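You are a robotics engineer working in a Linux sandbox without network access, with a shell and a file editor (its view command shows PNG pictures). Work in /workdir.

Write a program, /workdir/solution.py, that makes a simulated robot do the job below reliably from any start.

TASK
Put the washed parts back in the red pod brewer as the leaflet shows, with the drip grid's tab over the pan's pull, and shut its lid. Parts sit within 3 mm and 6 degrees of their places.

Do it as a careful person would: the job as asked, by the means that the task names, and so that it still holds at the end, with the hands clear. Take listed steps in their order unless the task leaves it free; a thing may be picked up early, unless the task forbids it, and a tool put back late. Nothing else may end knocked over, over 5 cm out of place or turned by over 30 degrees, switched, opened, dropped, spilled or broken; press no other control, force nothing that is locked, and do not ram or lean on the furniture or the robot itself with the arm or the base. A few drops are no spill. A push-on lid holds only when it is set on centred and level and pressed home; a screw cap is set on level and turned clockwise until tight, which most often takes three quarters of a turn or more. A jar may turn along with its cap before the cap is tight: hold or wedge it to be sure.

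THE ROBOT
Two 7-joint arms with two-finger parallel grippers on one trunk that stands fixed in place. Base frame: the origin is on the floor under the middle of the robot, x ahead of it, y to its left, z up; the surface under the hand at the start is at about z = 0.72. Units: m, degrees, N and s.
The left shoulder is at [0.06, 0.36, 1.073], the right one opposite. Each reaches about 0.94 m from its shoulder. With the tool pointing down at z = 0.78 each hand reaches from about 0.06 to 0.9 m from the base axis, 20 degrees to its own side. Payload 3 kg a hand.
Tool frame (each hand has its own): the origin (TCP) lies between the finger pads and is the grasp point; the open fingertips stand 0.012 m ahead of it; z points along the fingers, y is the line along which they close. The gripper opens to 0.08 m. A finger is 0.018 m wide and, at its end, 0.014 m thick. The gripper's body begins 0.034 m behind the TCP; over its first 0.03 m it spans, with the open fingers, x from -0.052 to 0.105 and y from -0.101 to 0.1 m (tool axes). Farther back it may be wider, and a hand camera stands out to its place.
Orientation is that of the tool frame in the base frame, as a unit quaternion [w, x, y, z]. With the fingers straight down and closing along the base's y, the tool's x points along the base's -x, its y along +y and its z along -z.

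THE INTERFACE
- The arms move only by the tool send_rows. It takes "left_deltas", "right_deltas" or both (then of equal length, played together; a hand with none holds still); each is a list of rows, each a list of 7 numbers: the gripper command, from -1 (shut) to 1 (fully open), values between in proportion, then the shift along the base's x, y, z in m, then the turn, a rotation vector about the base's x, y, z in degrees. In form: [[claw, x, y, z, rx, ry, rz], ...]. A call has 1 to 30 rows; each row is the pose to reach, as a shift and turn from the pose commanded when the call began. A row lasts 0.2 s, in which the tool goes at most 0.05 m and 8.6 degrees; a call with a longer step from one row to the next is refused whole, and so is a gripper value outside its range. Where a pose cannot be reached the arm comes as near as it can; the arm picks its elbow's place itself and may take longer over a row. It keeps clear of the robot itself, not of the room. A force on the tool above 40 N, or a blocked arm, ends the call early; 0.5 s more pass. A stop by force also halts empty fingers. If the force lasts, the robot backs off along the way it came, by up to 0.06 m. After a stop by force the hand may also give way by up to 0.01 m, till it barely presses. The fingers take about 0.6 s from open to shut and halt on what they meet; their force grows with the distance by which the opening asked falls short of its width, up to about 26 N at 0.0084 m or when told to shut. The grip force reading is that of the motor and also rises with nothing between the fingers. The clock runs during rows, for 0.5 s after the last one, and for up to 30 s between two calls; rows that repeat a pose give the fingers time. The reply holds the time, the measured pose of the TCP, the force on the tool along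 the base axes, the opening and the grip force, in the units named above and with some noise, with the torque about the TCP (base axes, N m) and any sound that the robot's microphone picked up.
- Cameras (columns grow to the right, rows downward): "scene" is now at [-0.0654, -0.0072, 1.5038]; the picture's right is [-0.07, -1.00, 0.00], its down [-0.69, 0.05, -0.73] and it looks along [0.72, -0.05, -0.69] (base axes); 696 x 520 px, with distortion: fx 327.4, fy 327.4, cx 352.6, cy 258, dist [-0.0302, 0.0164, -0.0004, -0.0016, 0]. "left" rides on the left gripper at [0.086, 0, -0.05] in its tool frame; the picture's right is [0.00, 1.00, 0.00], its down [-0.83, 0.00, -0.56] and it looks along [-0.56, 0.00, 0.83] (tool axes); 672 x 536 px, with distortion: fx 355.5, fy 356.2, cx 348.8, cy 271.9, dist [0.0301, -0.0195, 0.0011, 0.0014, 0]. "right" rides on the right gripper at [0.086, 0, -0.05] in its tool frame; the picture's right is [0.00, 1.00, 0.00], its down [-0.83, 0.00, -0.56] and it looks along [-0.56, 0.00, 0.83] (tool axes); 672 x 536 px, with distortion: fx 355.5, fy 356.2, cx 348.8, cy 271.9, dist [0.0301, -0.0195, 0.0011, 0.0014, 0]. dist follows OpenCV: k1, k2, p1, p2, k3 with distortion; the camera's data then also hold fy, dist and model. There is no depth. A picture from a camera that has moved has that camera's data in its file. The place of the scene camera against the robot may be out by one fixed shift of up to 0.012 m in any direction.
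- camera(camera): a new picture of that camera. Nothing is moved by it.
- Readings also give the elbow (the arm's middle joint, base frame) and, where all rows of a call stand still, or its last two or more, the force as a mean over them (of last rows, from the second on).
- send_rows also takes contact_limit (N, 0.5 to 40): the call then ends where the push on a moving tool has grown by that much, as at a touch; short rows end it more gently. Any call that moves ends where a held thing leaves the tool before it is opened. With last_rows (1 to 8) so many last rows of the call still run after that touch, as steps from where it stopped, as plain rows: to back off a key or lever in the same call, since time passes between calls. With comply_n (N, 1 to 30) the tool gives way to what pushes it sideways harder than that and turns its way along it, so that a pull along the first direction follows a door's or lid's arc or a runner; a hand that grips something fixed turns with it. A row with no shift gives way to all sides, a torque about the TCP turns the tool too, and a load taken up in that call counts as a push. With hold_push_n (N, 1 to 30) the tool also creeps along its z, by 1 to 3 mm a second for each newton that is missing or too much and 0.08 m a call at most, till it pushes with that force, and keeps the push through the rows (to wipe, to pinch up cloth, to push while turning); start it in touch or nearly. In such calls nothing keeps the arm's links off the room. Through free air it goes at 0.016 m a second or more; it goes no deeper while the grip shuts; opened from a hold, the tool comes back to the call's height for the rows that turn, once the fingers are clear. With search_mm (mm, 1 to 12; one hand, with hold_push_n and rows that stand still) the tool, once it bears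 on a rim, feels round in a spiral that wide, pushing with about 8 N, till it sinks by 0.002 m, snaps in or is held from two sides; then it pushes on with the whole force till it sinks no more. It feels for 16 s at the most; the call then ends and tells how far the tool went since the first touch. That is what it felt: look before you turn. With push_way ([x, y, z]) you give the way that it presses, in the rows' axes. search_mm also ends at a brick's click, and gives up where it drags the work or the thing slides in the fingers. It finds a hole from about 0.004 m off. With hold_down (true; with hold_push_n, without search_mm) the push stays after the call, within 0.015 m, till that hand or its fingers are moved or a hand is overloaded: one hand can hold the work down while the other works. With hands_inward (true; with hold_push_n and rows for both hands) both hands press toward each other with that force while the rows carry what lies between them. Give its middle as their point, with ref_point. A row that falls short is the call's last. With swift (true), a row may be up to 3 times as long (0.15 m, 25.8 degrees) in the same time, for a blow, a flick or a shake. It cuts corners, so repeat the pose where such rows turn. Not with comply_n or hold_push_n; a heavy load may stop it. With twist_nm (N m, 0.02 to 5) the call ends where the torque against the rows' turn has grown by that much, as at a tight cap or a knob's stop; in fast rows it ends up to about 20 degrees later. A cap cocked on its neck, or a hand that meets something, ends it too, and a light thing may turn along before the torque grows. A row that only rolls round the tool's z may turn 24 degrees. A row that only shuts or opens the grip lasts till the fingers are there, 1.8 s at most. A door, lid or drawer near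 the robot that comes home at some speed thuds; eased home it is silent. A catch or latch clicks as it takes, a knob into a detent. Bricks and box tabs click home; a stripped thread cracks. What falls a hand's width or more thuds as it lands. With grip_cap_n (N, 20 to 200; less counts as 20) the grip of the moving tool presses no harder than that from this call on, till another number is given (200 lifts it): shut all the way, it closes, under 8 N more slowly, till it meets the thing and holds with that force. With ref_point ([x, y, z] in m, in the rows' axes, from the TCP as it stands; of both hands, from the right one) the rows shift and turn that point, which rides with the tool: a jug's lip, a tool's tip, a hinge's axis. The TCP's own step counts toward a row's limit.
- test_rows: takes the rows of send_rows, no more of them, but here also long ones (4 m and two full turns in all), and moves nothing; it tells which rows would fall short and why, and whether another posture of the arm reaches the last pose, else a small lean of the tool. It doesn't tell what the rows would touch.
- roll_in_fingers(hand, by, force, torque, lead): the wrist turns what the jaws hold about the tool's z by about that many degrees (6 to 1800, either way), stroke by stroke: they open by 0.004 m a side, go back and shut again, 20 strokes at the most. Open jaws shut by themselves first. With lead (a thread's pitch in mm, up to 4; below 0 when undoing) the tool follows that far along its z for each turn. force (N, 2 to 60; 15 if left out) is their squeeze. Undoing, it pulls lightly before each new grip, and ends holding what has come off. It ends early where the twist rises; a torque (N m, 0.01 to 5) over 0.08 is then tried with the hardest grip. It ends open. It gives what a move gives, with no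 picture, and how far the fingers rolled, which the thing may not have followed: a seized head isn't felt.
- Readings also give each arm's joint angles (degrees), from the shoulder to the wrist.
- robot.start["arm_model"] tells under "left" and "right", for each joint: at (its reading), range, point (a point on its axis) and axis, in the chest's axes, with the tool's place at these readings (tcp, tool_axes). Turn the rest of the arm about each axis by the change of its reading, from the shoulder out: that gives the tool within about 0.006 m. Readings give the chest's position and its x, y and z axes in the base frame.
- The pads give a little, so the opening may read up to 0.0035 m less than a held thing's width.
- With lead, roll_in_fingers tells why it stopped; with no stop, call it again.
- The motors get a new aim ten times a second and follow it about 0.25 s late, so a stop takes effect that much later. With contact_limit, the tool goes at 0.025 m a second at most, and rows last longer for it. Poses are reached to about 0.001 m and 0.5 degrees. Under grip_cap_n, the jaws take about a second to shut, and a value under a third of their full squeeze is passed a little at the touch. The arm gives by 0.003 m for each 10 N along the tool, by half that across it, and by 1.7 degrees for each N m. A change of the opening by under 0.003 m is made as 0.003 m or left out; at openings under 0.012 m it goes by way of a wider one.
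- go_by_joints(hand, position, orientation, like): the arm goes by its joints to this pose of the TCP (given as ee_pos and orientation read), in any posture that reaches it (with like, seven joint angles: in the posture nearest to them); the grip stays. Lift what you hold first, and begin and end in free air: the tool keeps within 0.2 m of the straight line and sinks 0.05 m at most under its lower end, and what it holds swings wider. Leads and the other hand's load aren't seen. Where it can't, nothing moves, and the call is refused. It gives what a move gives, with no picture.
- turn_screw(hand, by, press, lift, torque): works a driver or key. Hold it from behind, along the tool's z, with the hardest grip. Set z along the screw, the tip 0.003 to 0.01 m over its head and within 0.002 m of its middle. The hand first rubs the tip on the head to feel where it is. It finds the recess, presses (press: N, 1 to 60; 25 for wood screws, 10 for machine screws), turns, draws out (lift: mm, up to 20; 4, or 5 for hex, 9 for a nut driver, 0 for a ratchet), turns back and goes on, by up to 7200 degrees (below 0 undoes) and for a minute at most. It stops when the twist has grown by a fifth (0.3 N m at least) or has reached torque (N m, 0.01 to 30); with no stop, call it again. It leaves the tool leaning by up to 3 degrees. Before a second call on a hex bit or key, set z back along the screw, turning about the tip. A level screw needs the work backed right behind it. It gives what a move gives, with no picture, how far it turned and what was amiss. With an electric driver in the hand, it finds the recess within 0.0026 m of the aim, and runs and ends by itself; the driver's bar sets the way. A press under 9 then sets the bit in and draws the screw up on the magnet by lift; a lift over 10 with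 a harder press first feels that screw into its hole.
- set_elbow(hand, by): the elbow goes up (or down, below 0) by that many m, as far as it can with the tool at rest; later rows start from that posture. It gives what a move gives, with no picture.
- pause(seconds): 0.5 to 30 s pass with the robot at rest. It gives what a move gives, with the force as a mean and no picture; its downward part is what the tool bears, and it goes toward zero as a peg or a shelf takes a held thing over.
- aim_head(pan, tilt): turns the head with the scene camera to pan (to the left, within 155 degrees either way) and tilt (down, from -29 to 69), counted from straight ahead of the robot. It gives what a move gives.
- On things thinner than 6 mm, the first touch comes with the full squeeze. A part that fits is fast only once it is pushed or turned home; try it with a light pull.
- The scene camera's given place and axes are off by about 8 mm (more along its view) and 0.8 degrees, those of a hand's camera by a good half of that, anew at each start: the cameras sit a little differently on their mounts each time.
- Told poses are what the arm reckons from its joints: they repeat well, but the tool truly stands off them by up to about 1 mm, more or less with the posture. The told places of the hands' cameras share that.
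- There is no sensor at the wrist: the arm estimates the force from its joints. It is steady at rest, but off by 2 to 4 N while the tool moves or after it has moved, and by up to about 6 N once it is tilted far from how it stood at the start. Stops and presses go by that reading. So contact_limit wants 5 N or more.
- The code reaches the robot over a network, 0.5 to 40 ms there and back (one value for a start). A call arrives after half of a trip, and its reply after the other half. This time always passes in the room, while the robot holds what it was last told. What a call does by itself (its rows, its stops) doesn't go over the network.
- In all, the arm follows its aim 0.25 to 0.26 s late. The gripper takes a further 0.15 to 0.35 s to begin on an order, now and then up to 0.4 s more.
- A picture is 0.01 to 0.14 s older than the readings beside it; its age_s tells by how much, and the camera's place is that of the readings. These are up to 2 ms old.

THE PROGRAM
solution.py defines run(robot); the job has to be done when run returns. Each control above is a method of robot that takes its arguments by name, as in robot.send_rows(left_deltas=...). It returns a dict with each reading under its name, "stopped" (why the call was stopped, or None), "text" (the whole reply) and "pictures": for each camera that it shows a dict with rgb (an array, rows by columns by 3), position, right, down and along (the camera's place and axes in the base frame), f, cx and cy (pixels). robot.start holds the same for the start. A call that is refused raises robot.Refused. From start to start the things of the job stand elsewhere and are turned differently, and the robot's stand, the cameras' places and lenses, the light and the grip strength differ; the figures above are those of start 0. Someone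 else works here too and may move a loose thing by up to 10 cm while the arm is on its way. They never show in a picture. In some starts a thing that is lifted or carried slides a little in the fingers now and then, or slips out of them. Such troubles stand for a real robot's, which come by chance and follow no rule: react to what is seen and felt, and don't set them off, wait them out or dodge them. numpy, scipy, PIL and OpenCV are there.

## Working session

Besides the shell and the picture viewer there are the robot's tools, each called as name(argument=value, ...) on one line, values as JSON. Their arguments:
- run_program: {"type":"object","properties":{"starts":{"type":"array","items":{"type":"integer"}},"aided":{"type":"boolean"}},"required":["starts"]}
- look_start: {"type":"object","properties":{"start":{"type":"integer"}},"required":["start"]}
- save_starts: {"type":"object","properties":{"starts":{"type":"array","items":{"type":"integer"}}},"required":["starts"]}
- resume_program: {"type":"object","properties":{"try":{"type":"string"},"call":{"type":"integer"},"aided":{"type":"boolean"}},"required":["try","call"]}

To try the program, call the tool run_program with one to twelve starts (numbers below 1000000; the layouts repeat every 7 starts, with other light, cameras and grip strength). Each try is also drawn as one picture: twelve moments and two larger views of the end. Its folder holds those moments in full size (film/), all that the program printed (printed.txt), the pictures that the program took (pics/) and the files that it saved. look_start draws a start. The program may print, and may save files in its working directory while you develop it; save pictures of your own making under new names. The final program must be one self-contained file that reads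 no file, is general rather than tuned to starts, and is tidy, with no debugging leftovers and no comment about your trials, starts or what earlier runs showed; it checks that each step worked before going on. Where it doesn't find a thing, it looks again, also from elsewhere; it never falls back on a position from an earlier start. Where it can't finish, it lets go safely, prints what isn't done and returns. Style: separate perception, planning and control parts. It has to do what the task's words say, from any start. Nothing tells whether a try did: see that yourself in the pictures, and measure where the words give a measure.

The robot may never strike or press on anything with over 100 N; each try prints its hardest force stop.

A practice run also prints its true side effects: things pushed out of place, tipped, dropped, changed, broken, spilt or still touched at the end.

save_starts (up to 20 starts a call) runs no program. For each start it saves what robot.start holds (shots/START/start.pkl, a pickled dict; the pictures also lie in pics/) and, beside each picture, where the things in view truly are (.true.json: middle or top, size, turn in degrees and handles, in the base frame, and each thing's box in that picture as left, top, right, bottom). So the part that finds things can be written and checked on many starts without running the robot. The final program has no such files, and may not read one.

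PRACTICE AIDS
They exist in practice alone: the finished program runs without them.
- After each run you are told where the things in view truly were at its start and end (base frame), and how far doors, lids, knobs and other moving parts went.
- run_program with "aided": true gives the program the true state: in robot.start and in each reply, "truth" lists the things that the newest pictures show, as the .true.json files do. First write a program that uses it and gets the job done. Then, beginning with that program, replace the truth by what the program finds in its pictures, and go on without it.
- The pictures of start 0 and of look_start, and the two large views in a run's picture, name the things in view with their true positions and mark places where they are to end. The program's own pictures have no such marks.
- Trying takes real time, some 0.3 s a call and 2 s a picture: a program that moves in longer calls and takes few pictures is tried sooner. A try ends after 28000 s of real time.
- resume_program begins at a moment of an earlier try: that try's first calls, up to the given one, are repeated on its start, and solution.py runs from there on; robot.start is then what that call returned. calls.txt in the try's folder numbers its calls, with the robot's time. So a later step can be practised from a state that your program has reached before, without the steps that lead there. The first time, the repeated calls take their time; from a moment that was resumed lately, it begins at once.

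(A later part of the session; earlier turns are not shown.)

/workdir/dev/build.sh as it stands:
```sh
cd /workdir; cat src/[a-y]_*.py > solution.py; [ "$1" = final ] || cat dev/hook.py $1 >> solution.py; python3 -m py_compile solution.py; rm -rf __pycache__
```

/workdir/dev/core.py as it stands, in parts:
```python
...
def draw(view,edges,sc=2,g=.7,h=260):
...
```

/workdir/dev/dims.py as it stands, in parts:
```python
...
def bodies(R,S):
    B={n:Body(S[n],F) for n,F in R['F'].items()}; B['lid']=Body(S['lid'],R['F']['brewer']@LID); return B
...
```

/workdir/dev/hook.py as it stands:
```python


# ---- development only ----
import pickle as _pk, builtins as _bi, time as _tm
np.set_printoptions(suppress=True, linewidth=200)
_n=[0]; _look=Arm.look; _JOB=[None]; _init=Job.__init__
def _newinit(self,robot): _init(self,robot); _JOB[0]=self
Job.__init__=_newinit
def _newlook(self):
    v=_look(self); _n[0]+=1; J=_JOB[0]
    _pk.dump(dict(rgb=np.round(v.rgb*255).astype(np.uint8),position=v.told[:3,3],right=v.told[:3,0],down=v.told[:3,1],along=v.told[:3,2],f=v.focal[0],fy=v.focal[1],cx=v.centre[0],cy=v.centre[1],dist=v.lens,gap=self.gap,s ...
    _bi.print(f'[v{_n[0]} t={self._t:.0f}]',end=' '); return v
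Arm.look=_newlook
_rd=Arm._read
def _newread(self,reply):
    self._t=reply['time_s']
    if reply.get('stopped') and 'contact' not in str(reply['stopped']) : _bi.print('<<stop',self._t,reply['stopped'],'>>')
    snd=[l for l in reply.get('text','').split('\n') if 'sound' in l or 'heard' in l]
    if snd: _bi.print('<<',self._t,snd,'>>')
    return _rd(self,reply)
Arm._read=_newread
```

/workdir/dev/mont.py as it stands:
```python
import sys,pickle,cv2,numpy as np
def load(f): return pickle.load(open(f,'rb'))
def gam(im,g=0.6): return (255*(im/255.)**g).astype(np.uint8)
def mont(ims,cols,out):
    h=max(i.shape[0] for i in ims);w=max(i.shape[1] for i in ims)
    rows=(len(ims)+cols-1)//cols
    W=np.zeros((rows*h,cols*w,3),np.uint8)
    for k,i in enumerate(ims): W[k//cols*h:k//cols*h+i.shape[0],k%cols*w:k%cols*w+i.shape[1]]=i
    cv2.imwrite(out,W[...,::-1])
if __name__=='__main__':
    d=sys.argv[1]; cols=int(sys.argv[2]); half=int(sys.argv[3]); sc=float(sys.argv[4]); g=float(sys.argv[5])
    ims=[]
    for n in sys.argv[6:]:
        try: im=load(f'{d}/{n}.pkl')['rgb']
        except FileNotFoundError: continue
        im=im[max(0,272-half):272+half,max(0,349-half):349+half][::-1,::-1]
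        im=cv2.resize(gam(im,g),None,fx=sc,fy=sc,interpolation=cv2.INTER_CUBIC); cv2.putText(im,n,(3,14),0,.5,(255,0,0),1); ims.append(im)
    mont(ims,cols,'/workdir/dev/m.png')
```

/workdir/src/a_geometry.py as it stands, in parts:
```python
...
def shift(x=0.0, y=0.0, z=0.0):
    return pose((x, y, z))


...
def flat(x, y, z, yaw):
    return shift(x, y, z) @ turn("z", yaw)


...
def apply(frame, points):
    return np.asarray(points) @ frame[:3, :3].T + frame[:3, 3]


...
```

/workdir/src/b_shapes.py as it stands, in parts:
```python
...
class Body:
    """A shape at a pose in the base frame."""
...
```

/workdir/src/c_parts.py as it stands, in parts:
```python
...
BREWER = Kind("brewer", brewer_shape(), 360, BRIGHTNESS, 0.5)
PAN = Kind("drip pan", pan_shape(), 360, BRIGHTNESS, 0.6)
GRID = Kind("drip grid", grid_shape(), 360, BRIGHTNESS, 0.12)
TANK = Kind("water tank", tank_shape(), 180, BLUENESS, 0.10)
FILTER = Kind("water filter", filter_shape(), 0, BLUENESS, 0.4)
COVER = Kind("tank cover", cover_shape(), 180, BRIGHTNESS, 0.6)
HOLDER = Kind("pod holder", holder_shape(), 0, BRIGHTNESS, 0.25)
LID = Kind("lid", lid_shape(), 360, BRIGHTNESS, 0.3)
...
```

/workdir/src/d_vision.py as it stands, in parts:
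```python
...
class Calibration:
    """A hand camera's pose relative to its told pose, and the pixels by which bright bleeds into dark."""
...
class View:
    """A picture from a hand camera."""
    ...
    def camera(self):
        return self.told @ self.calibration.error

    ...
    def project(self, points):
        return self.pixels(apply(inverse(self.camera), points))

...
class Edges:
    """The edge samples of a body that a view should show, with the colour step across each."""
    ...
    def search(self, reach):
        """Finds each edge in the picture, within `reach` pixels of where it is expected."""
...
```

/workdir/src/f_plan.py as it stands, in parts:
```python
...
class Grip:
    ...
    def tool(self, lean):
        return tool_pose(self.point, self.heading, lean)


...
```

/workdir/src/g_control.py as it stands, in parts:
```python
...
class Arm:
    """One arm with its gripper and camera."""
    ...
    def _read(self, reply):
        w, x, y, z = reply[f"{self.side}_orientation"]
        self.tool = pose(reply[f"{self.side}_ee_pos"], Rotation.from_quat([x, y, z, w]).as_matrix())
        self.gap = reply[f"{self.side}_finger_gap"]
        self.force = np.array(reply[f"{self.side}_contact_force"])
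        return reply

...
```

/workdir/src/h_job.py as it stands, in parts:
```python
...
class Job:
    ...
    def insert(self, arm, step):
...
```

View /workdir/dev/m1.png

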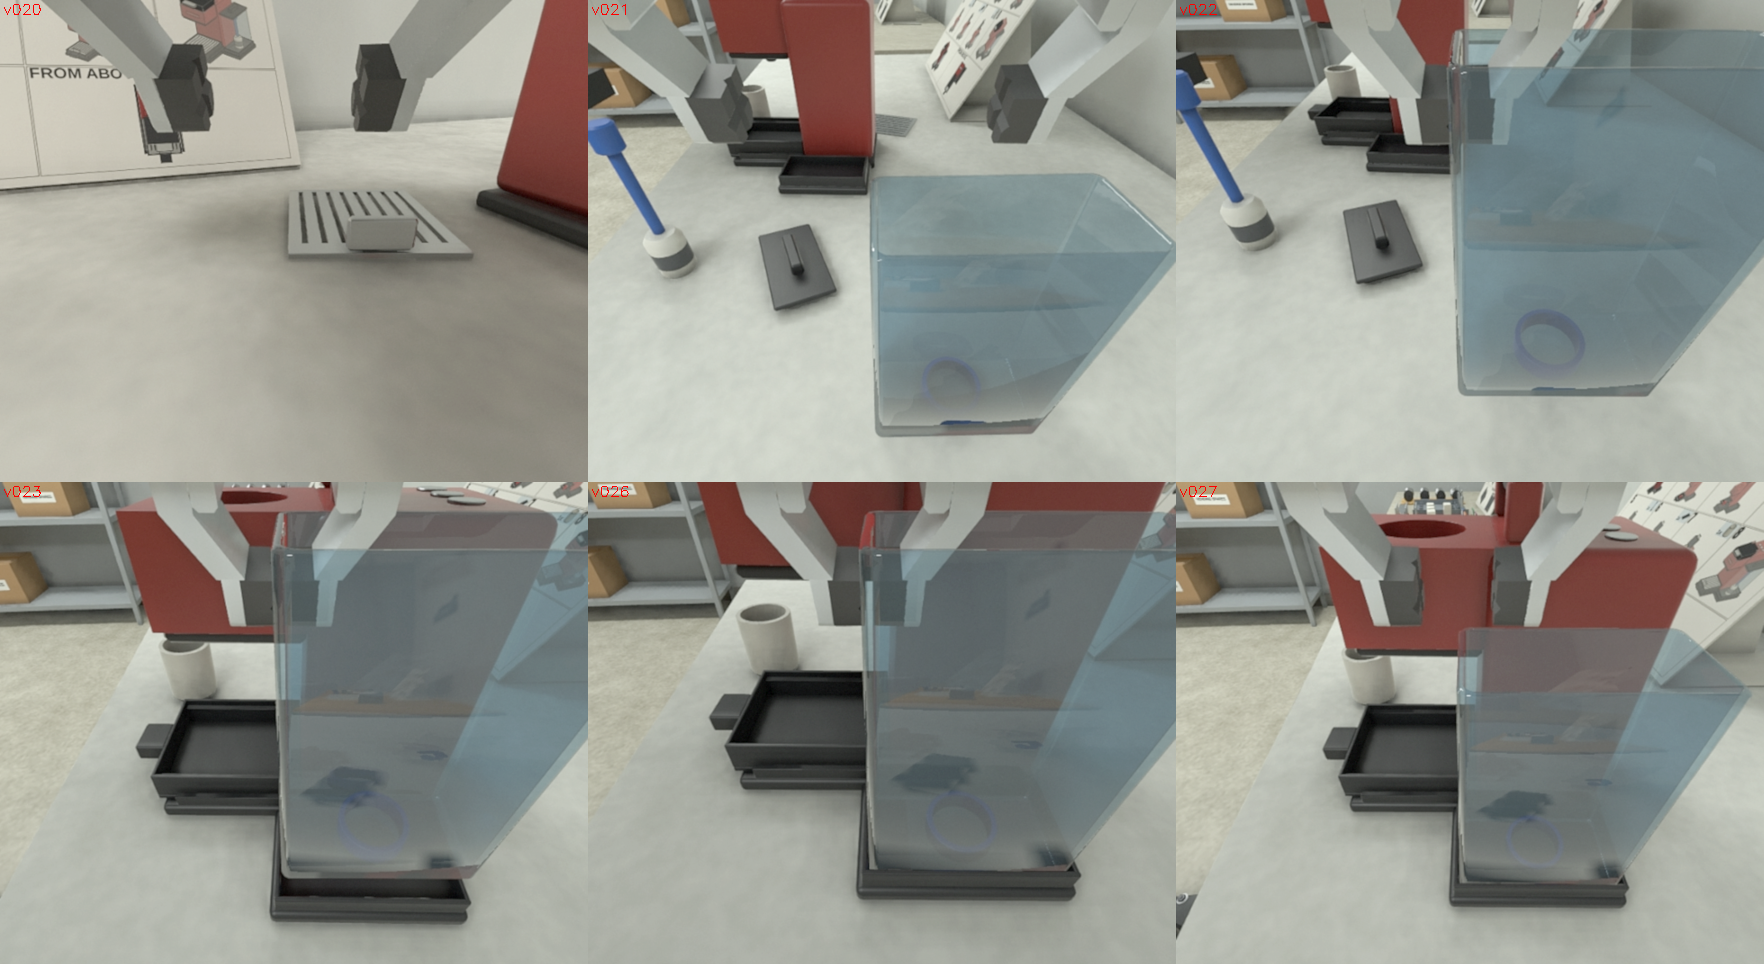

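View /workdir/dev/m.png

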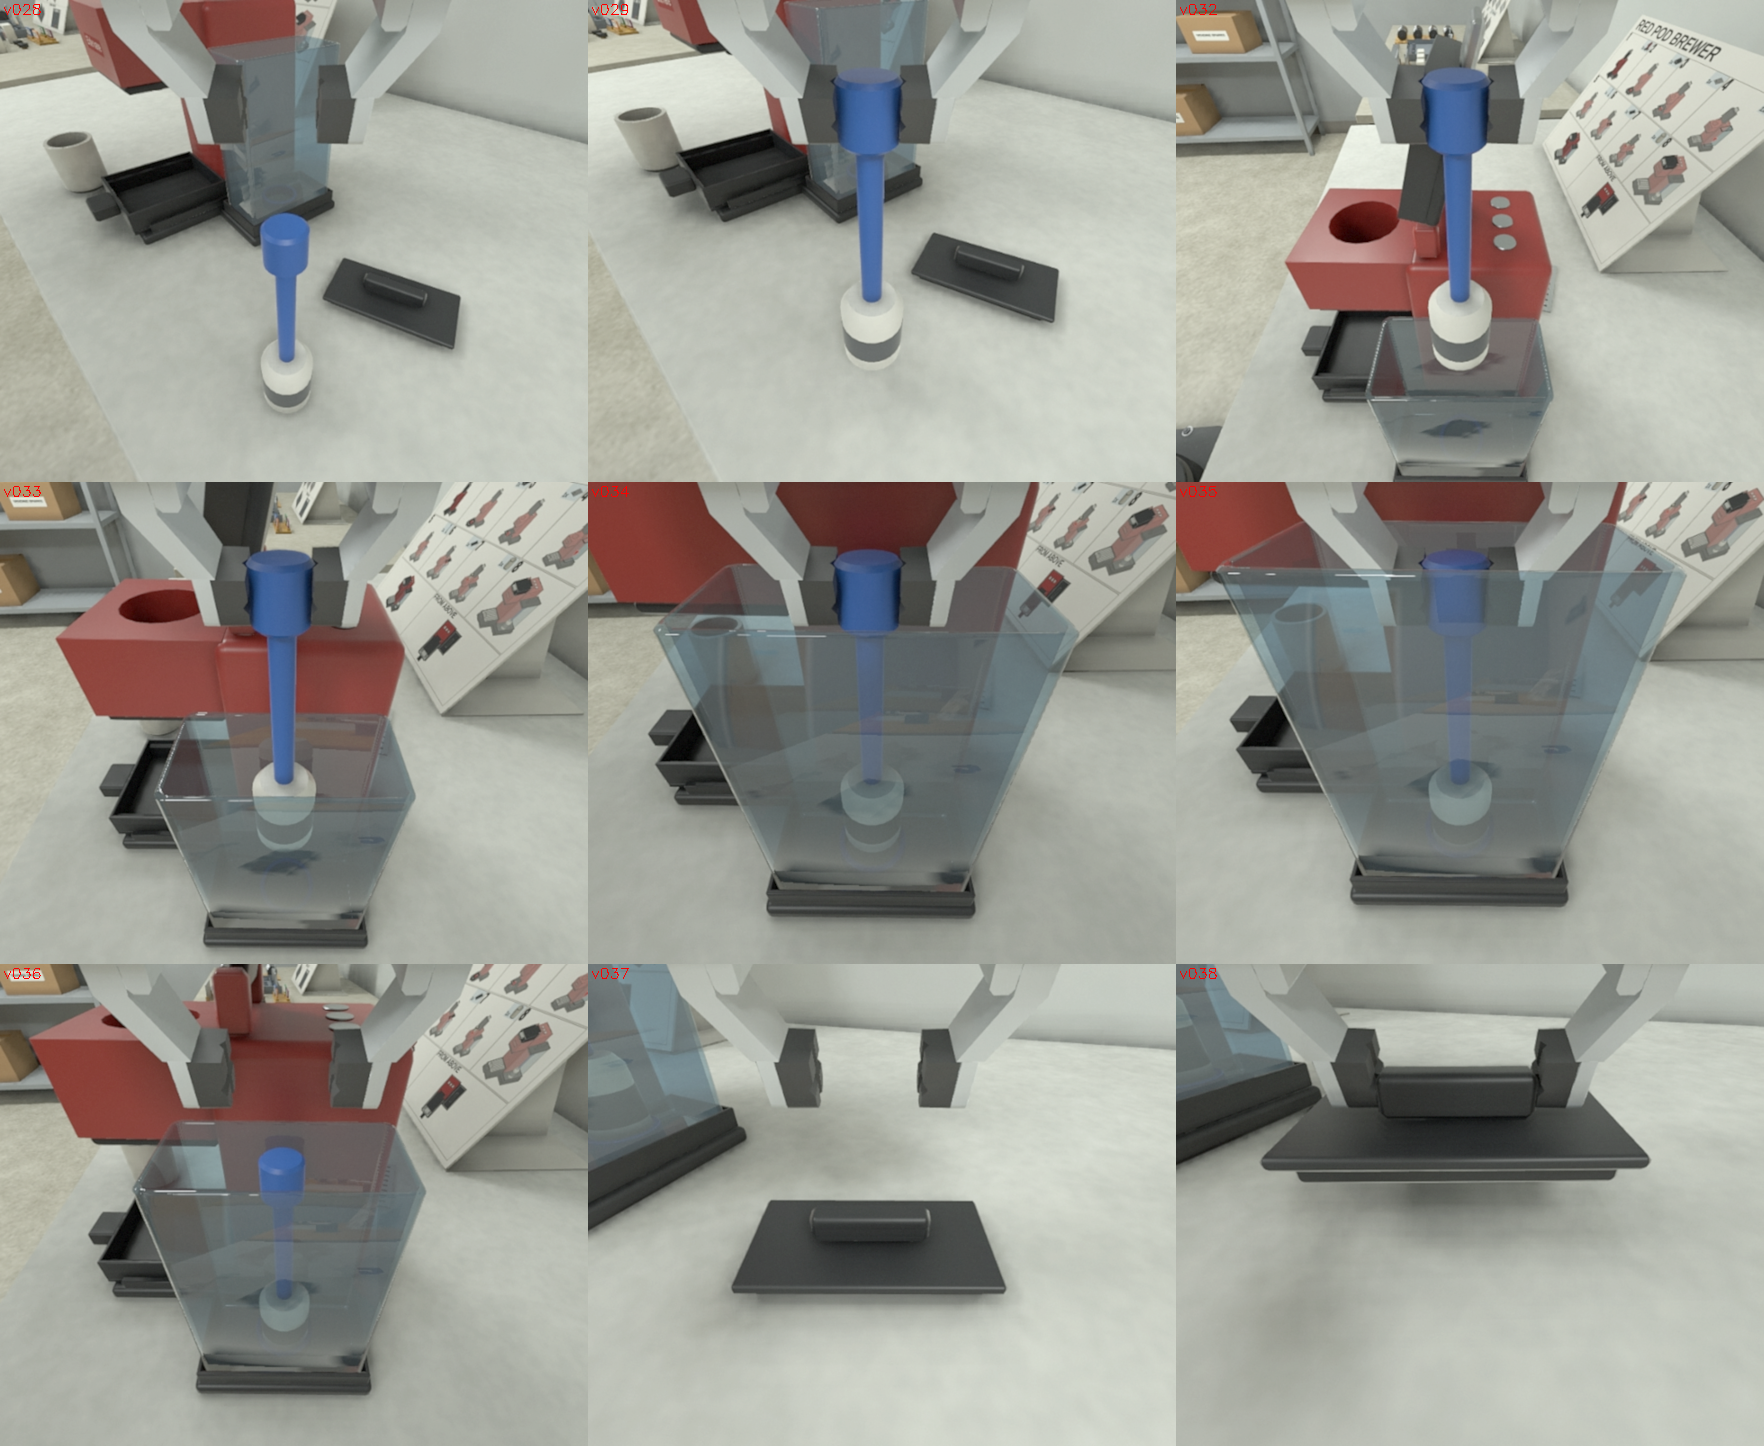

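```bash
cd /workdir && cat shots/1/pics/000_scene.true.json | python3 -c "
import json,sys
d=json.load(sys.stdin)
for t in (d if isinstance(d,list) else d.get('things',d)): print(t)
" | cut -c1-520; ls runs/008_start1/pics | head -5
cat > dev/ov.py <<'E'
"""python3 dev/ov.py RUN cols scale half kind1,kind2 n1 n2 ... : overlays of the state saved with the NEXT view's bodies if suffix +"""
import sys; sys.path.insert(0,'/workdir/dev')
from core import *
BY={k.name:k for k in (BREWER,PAN,GRID,TANK,FILTER,COVER,HOLDER,LID)}
def load(run,n):
    d=pickle.load(open(f'{run}/v{int(n):03d}.pkl','rb')); c=Calibration(); c.error,c.bleed=d['error'],d['bleed']
    v=View(d,d['gap'],c); v.d=d; v.bodies={BY[k]:Body(BY[k].shape,f) for k,f in d['bodies'].items()}; return v
F=np.array([1e3]*3+[57.296]*3)
np.set_printoptions(suppress=True,linewidth=200,precision=2)
E
python3 - <<'E'
import sys; sys.path.insert(0,'/workdir/dev')
from ov import *
ims=[]
for n,c in ((21,(0,0)),(22,0),(23,0),(26,0),(27,0),(34,0),(35,0),(36,0)):
    v=load('/workdir/runs/008_start1',n); nx=load('/workdir/runs/008_start1',n+1)
    fr=nx.bodies[TANK].frame if n<26 else nx.bodies[BREWER].frame@shift(.040,-.0936,.012)
    if n==21: fr=flat(.8618,-.385,.72,-3)
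    p=v.project(apply(fr,(0,0,.008))).astype(int); h=55
    im=np.pad(v.rgb,((h,h),(h,h),(0,0)))[p[1]:p[1]+2*h,p[0]:p[0]+2*h]
    lo,hi=np.percentile(im[10:-10,10:-10],(3,97),axis=(0,1)); im=np.clip((im-lo)/(hi-lo),0,1)
    im=cv2.resize((im*255).astype(np.uint8),None,fx=4,fy=4,interpolation=cv2.INTER_CUBIC)
    ims.append(np.ascontiguousarray(im[::-1,::-1]))
mont(ims,4,'/workdir/dev/m.png')
E
```

```text
{'name': 'red pod brewer', 'centre': [0.728, -0.026, 0.833], 'size': [0.184, 0.21, 0.226], 'yaw': -96.0, 'tilt': 0, 'foot_top_z': [0.72, 0.946], 'box': [342, 200, 402, 290]}
{'name': 'pod holder', 'centre': [0.601, 0.131, 0.752], 'size': [0.051, 0.051, 0.064], 'yaw': -106.0, 'tilt': 0, 'foot_top_z': [0.72, 0.784], 'box': [313, 274, 332, 299]}
{'name': 'slim water tank', 'centre': [0.862, -0.385, 0.8], 'size': [0.054, 0.104, 0.16], 'yaw': -93.0, 'tilt': 0, 'foot_top_z': [0.72, 0.88], 'box': [463, 204, 493, 253]}
{'name': 'water filter', 'centre': [0.625, -0.242, 0.793], 'size': [0.032, 0.032, 0.146], 'yaw': -53.0, 'tilt': 0, 'foot_top_z': [0.72, 0.866], 'box': [439, 256, 457, 295]}
{'name': 'tank cover', 'centre': [0.739, -0.252, 0.733], 'size': [0.056, 0.106, 0.027], 'yaw': 19.0, 'tilt': 0, 'foot_top_z': [0.72, 0.747], 'box': [424, 256, 459, 273]}
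{'name': 'black drip pan', 'centre': [0.672, 0.265, 0.733], 'size': [0.095, 0.135, 0.026], 'yaw': -47.0, 'tilt': 0, 'foot_top_z': [0.72, 0.746], 'box': [260, 253, 304, 290]}
{'name': 'drip grid', 'centre': [0.841, 0.191, 0.73], 'size': [0.087, 0.102, 0.02], 'yaw': -114.0, 'tilt': 0, 'foot_top_z': [0.72, 0.74], 'box': [296, 231, 331, 255]}
{'name': 'red pod brewer lid', 'centre': [0.762, 0.007, 0.992], 'handles': [[0.777, 0.005, 1.042]], 'moves': 'turns', 'axis': [0.11, 0.99, 0.0], 'pivot': [0.749, 0.008, 0.939], 'now': 105.0, 'shut_open': [0.0, 105.0], 'box': [349, 168, 383, 211]}
000_left.json
000_left.png
000_right.json
000_right.png
000_scene.json
```

View /workdir/dev/m.png

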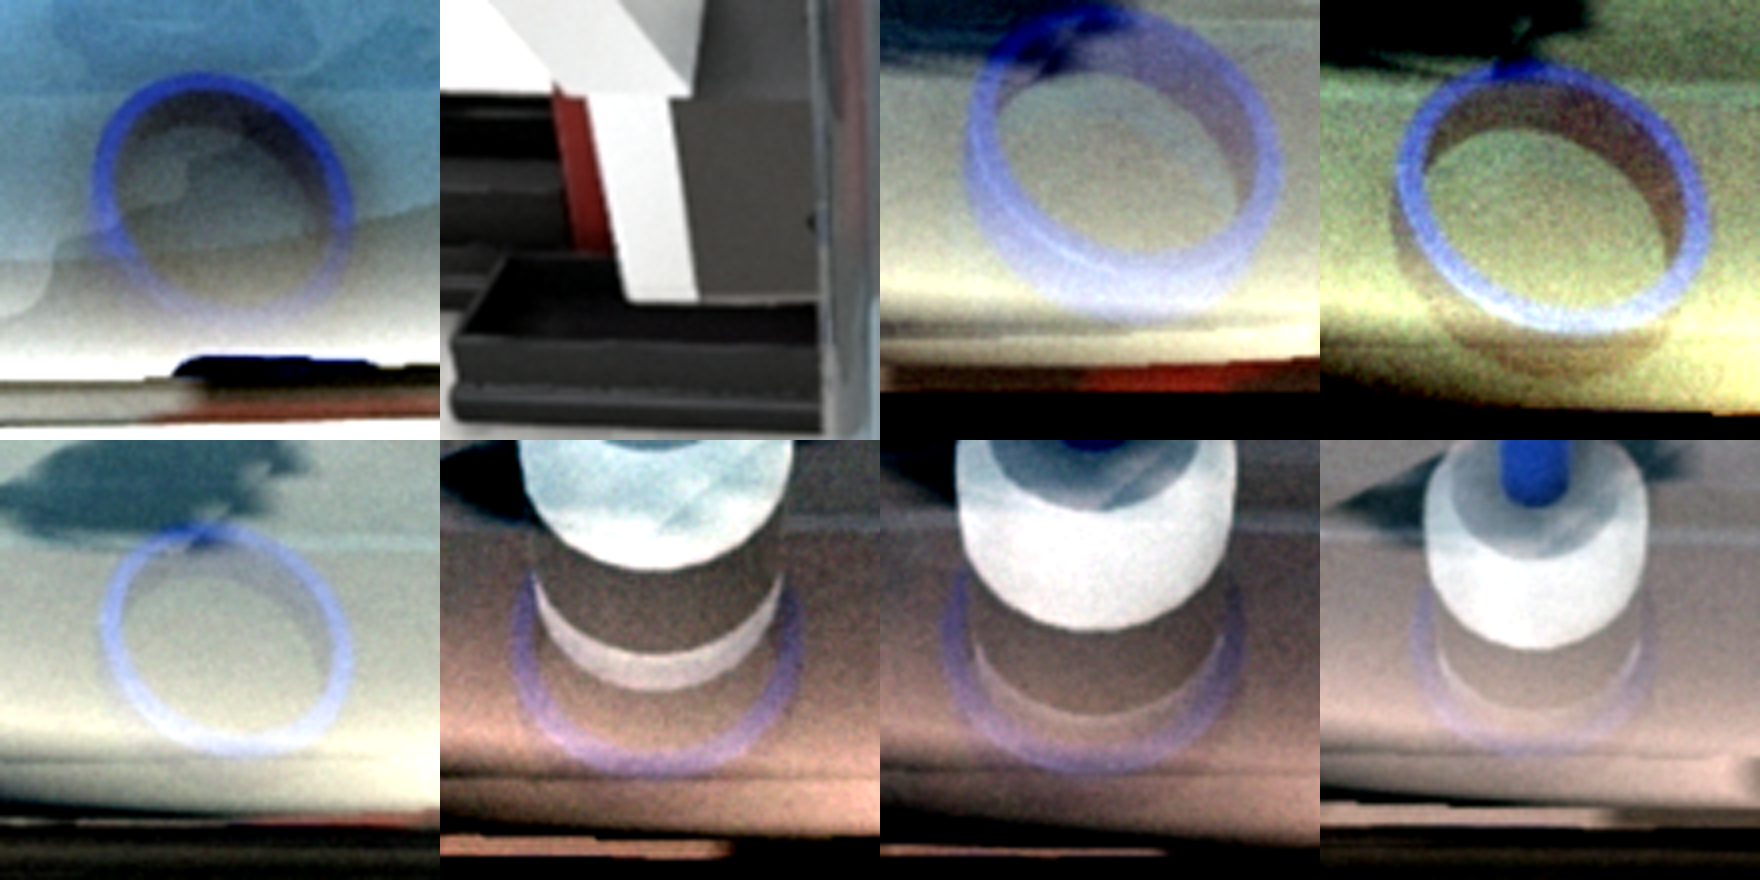

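```bash
cd /workdir && sed -n 95,112p runs/008_start1/calls.txt; cat > dev/x1.py <<'E'
def run(robot):
    arm=Arm(robot,'right'); arm.claw=-1
    def tr(r): return [(t['name'][-6:],t['centre'],t.get('tilt')) for t in r.get('truth',[]) if t['name'] in('water filter','slim water tank')]
    print(robot.start.keys()); print(arm.tool[:3,3],arm.gap,arm.force)
    r=robot.camera(camera='right'); print(r.keys(),tr(r))
    goal=arm.tool.copy()
    for i in range(14):
        r=robot.send_rows(right_deltas=[[-1,0,0,-0.0005,0,0,0],[-1,0,0,-0.001,0,0,0],[-1,0,0,-0.001,0,0,0],[-1,0,0,-0.001,0,0,0]])
        arm._read(r); print(i,np.round((arm.tool[:3,3]-goal[:3,3])*1e3,2),arm.force,r['stopped'],tr(robot.camera(camera='right')))
        if r['stopped'] or arm.force[2]>32: break
    print(r['text'])
E
bash dev/build.sh dev/x1.py
```

```text
95 168.9 s send_rows
96 169.0 s camera
97 175.1 s send_rows
98 175.1 s camera
99 180.8 s send_rows
100 180.8 s camera
101 183.1 s send_rows
102 183.1 s camera
103 185.2 s send_rows
104 186.9 s send_rows
105 186.9 s camera
106 188.1 s send_rows
107 190.0 s send_rows
108 193.5 s send_rows
109 193.5 s camera
110 195.6 s send_rows
111 196.7 s send_rows
112 199.6 s send_rows
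```

resume_program(try="008_start1", call=101, aided=true)

```text
start 1: the program ran to its end; ended at 202 s after 29 calls; force stops 0; side effects: pb filter is still touched; picture: runs/009_start1/film.png
truly, at the start (base frame, m): red pod brewer middle [0.728, -0.026, 0.833], turned -96.0 degrees; pod holder middle [0.601, 0.131, 0.752], turned -106.0 degrees; slim water tank middle [0.862, -0.385, 0.8], turned -93.0 degrees; water filter middle [0.625, -0.242, 0.793], turned -53.0 degrees; tank cover middle [0.739, -0.252, 0.733], turned 19.0 degrees; black drip pan middle [0.672, 0.265, 0.733], turned -47.0 degrees; drip grid middle [0.841, 0.191, 0.73], turned -114.0 degrees; red pod brewer lid middle [0.762, 0.007, 0.992], turned to 105.0 degrees (shut 0.0, open 105.0)
truly, at the end (base frame, m): red pod brewer middle [0.729, -0.026, 0.833], turned -96.0 degrees; pod holder middle [0.625, 0.13, 0.752], turned -105.0 degrees; slim water tank middle [0.763, -0.088, 0.812], turned -96.0 degrees; water filter middle [0.763, -0.086, 0.809], turned -13.0 degrees; tank cover middle [0.739, -0.252, 0.733], turned 19.0 degrees; black drip pan middle [0.666, 0.017, 0.745], turned -96.0 degrees; drip grid middle [0.862, 0.112, 0.73], turned -113.0 degrees; red pod brewer lid middle [0.763, 0.006, 0.992], turned to 105.0 degrees (shut 0.0, open 105.0)
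truly, parts that move: red pod brewer lid turns from 0 (shut) to 105 (open) degrees: 105 at the start, 105 to 105 on the way, 105 at the end
 -0.086, 0.814], 1)]
1 [ 0.1 -0.1  0. ] [0.5 0.7 4. ] None [('r tank', [0.763, -0.088, 0.812], 0), ('filter', [0.763, -0.086, 0.814], 1)]
2 [ 0.2 -0.1  0. ] [0.  0.4 5.7] None [('r tank', [0.763, -0.088, 0.812], 0), ('filter', [0.763, -0.086, 0.814], 1)]
3 [ 0.3 -0.1  0. ] [-0.2  0.4  7.1] None [('r tank', [0.763, -0.088, 0.812], 0), ('filter', [0.763, -0.086, 0.814], 1)]
4 [ 0.3 -0.1 -0.9] [0.1 0.4 7.1] None [('r tank', [0.763, -0.088, 0.812], 0), ('filter', [0.763, -0.086, 0.813], 1)]
5 [ 0.3 -0.3 -1.7] [-0.3  0.1  7.4] None [('r tank', [0.763, -0.088, 0.812], 0), ('filter', [0.763, -0.086, 0.813], 1)]
6 [ 0.3 -0.2 -2.4] [-0.8 -1.1  6.1] None [('r tank', [0.763, -0.088, 0.812], 0), ('filter', [0.763, -0.086, 0.812], 1)]
7 [ 0.5 -0.1 -3.3] [-1.3 -0.5  6.4] None [('r tank', [0.763, -0.088, 0.812], 0), ('filter', [0.763, -0.086, 0.811], 1)]
8 [ 0.6 -0.1 -4.3] [-1.1 -1.1  7.2] None [('r tank', [0.763, -0.088, 0.812], 0), ('filter', [0.763, -0.086, 0.81], 1)]
9 [ 0.6  0.  -5. ] [-1.9 -1.2  8. ] None [('r tank', [0.763, -0.088, 0.812], 0), ('filter', [0.763, -0.086, 0.809], 1)]
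10 [ 0.7 -0.1 -5. ] [-2.2 -1.5  9.1] None [('r tank', [0.763, -0.088, 0.812], 0), ('filter', [0.763, -0.086, 0.809], 1)]
11 [ 0.4 -0.2 -5. ] [-0.7 -1.  11.2] None [('r tank', [0.763, -0.088, 0.812], 0), ('filter', [0.763, -0.086, 0.809], 1)]
12 [ 0.8 -0.2 -5. ] [-1.7 -0.6 13.7] None [('r tank', [0.763, -0.088, 0.812], 0), ('filter', [0.764, -0.086, 0.809], 1)]
13 [ 0.6 -0.3 -5.1] [-1.1 -0.7 15.1] None [('r tank', [0.763, -0.088, 0.812], 0), ('filter', [0.763, -0.086, 0.809], 1)]
time_s: 201.7
left_ee_pos: [0.4191, 0.3797, 1.0801]
left_orientation: [-0.003, 0.0, 1.0, 0.002]
left_contact_force: [0.5, -0.4, -0.3]
left_mean force: [0.5, -0.36, -0.19]
left_wrist_torque: [0.0, 0.19, 0.05]
left_finger_gap: 0.0479
left_gripper_force: 0.0
left_joint angles: [-37.2, -39.5, 30.6, 149.1, 20.2, 67.9, -20.7]
left_elbow: [-0.031, 0.2382, 1.362]
right_ee_pos: [0.7634, -0.0853, 0.8757]
right_orientation: [0.095, -0.666, 0.735, 0.082]
right_contact_force: [-1.1, -0.7, 15.1]
right_mean force: [-1.16, -0.72, 15.13]
right_wrist_torque: [-0.02, 0.14, -0.02]
right_finger_gap: 0.019
right_gripper_force: 44.2
right_joint angles: [26.1, 47.4, -9.4, 78.6, 25.8, 50.6, -80.2]
right_elbow: [0.324, -0.2461, 1.227]
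right joints allow a turn about the tool's z of: [210.0, -160.0]
chest position: [-0.0002, 0.0001, 1.0729]
chest axes: [[1.0, 0.0, 0.0004], [0.0, 1.0, 0.0], [-0.0004, 0.0, 1.0]]
head pan, tilt: [2.3, 42.7]
```

```bash
cd /workdir && d=$(ls -d runs/* | tail -1); echo $d; cat $d/printed.txt | cut -c1-700
```

```text
runs/009_start1
<<stop 183.1 stopped in row 7 (right hand): the force on the tool changed by as much as was asked; the commanded pose now lies on the row's line, as far along as the tool got >>
dict_keys(['stopped', 'text', 'time_s', 'left_ee_pos', 'left_orientation', 'left_contact_force', 'left_wrist_torque', 'left_finger_gap', 'left_gripper_force', 'left_joint angles', 'left_elbow', 'right_ee_pos', 'right_orientation', 'right_contact_force', 'right_wrist_torque', 'right_finger_gap', 'right_gripper_force', 'right_joint angles', 'right_elbow', "right joints allow a turn about the tool's z of", 'chest position', 'chest axes', 'head pan, tilt', 'stopped in row 7 (right hand)', 'truth', 'pictures', 'arm_model'])
[ 0.7628 -0.085   0.8808] 0.019 [ 0.6  0.3 -0.2]
dict_keys(['stopped', 'text', 'taken', 'truth', 'pictures']) [('r tank', [0.762, -0.087, 0.812], 0), ('filter', [0.763, -0.086, 0.814], 1)]
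0 [ 0.1 -0.1  0. ] [0.6 0.4 1.3] None [('r tank', [0.763, -0.088, 0.812], 0), ('filter', [0.763, -0.086, 0.814], 1)]
1 [ 0.1 -0.1  0. ] [0.5 0.7 4. ] None [('r tank', [0.763, -0.088, 0.812], 0), ('filter', [0.763, -0.086, 0.814], 1)]
2 [ 0.2 -0.1  0. ] [0.  0.4 5.7] None [('r tank', [0.763, -0.088, 0.812], 0), ('filter', [0.763, -0.086, 0.814], 1)]
3 [ 0.3 -0.1  0. ] [-0.2  0.4  7.1] None [('r tank', [0.763, -0.088, 0.812], 0), ('filter', [0.763, -0.086, 0.814], 1)]
4 [ 0.3 -0.1 -0.9] [0.1 0.4 7.1] None [('r tank', [0.763, -0.088, 0.812], 0), ('filter', [0.763, -0.086, 0.813], 1)]
5 [ 0.3 -0.3 -1.7] [-0.3  0.1  7.4] None [('r tank', [0.763, -0.088, 0.812], 0), ('filter', [0.763, -0.086, 0.813], 1)]
6 [ 0.3 -0.2 -2.4] [-0.8 -1.1  6.1] None [('r tank', [0.763, -0.088, 0.812], 0), ('filter', [0.763, -0.086, 0.812], 1)]
7 [ 0.5 -0.1 -3.3] [-1.3 -0.5  6.4] None [('r tank', [0.763, -0.088, 0.812], 0), ('filter', [0.763, -0.086, 0.811], 1)]
8 [ 0.6 -0.1 -4.3] [-1.1 -1.1  7.2] None [('r tank', [0.763, -0.088, 0.812], 0), ('filter', [0.763, -0.086, 0.81], 1)]
9 [ 0.6  0.  -5. ] [-1.9 -1.2  8. ] None [('r tank', [0.763, -0.088, 0.812], 0), ('filter', [0.763, -0.086, 0.809], 1)]
10 [ 0.7 -0.1 -5. ] [-2.2 -1.5  9.1] None [('r tank', [0.763, -0.088, 0.812], 0), ('filter', [0.763, -0.086, 0.809], 1)]
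11 [ 0.4 -0.2 -5. ] [-0.7 -1.  11.2] None [('r tank', [0.763, -0.088, 0.812], 0), ('filter', [0.763, -0.086, 0.809], 1)]
12 [ 0.8 -0.2 -5. ] [-1.7 -0.6 13.7] None [('r tank', [0.763, -0.088, 0.812], 0), ('filter', [0.764, -0.086, 0.809], 1)]
13 [ 0.6 -0.3 -5.1] [-1.1 -0.7 15.1] None [('r tank', [0.763, -0.088, 0.812], 0), ('filter', [0.763, -0.086, 0.809], 1)]
time_s: 201.7
left_ee_pos: [0.4191, 0.3797, 1.0801]
left_orientation: [-0.003, 0.0, 1.0, 0.002]
left_contact_force: [0.5, -0.4, -0.3]
left_mean force: [0.5, -0.36, -0.19]
left_wrist_torque: [0.0, 0.19, 0.05]
left_finger_gap: 0.0479
left_gripper_force: 0.0
left_joint angles: [-37.2, -39.5, 30.6, 149.1, 20.2, 67.9, -20.7]
left_elbow: [-0.031, 0.2382, 1.362]
right_ee_pos: [0.7634, -0.0853, 0.8757]
right_orientation: [0.095, -0.666, 0.735, 0.082]
right_contact_force: [-1.1, -0.7, 15.1]
right_mean force: [-1.16, -0.72, 15.13]
right_wrist_torque: [-0.02, 0.14, -0.02]
right_finger_gap: 0.019
right_gripper_force: 44.2
right_joint angles: [26.1, 47.4, -9.4, 78.6, 25.8, 50.6, -80.2]
right_elbow: [0.324, -0.2461, 1.227]
right joints allow a turn about the tool's z of: [210.0, -160.0]
chest position: [-0.0002, 0.0001, 1.0729]
chest axes: [[1.0, 0.0, 0.0004], [0.0, 1.0, 0.0], [-0.0004, 0.0, 1.0]]
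head pan, tilt: [2.3, 42.7]
```

```bash
cd /workdir && python3 - <<'E'
import sys; sys.path.insert(0,'/workdir/dev')
from ov import *
run='/workdir/runs/008_start1'
for n in (21,27,28,36):
    v=load(run,n)
    br=v.bodies[BREWER]
    fr=br.frame@shift(.040,-.0936,.012) if n>21 else flat(.8618,-.385,.72,-3.2)
    b=Body(TANK.shape,fr)
    e=Edges(v,b,[br]).search(3)
    im=draw(v,[e],2,.8,0)
    P=(np.array(v.rgb.shape[1::-1])-1-e.pixel)*2
    x0,y0=np.maximum(P.min(0)-60,0).astype(int); x1,y1=(P.max(0)+60).astype(int)
    globals().setdefault('ims',[]).append(im[y0:y1,x0:x1])
mont(ims,2,'/workdir/dev/m.png')
E
```

```text
(no output)
```

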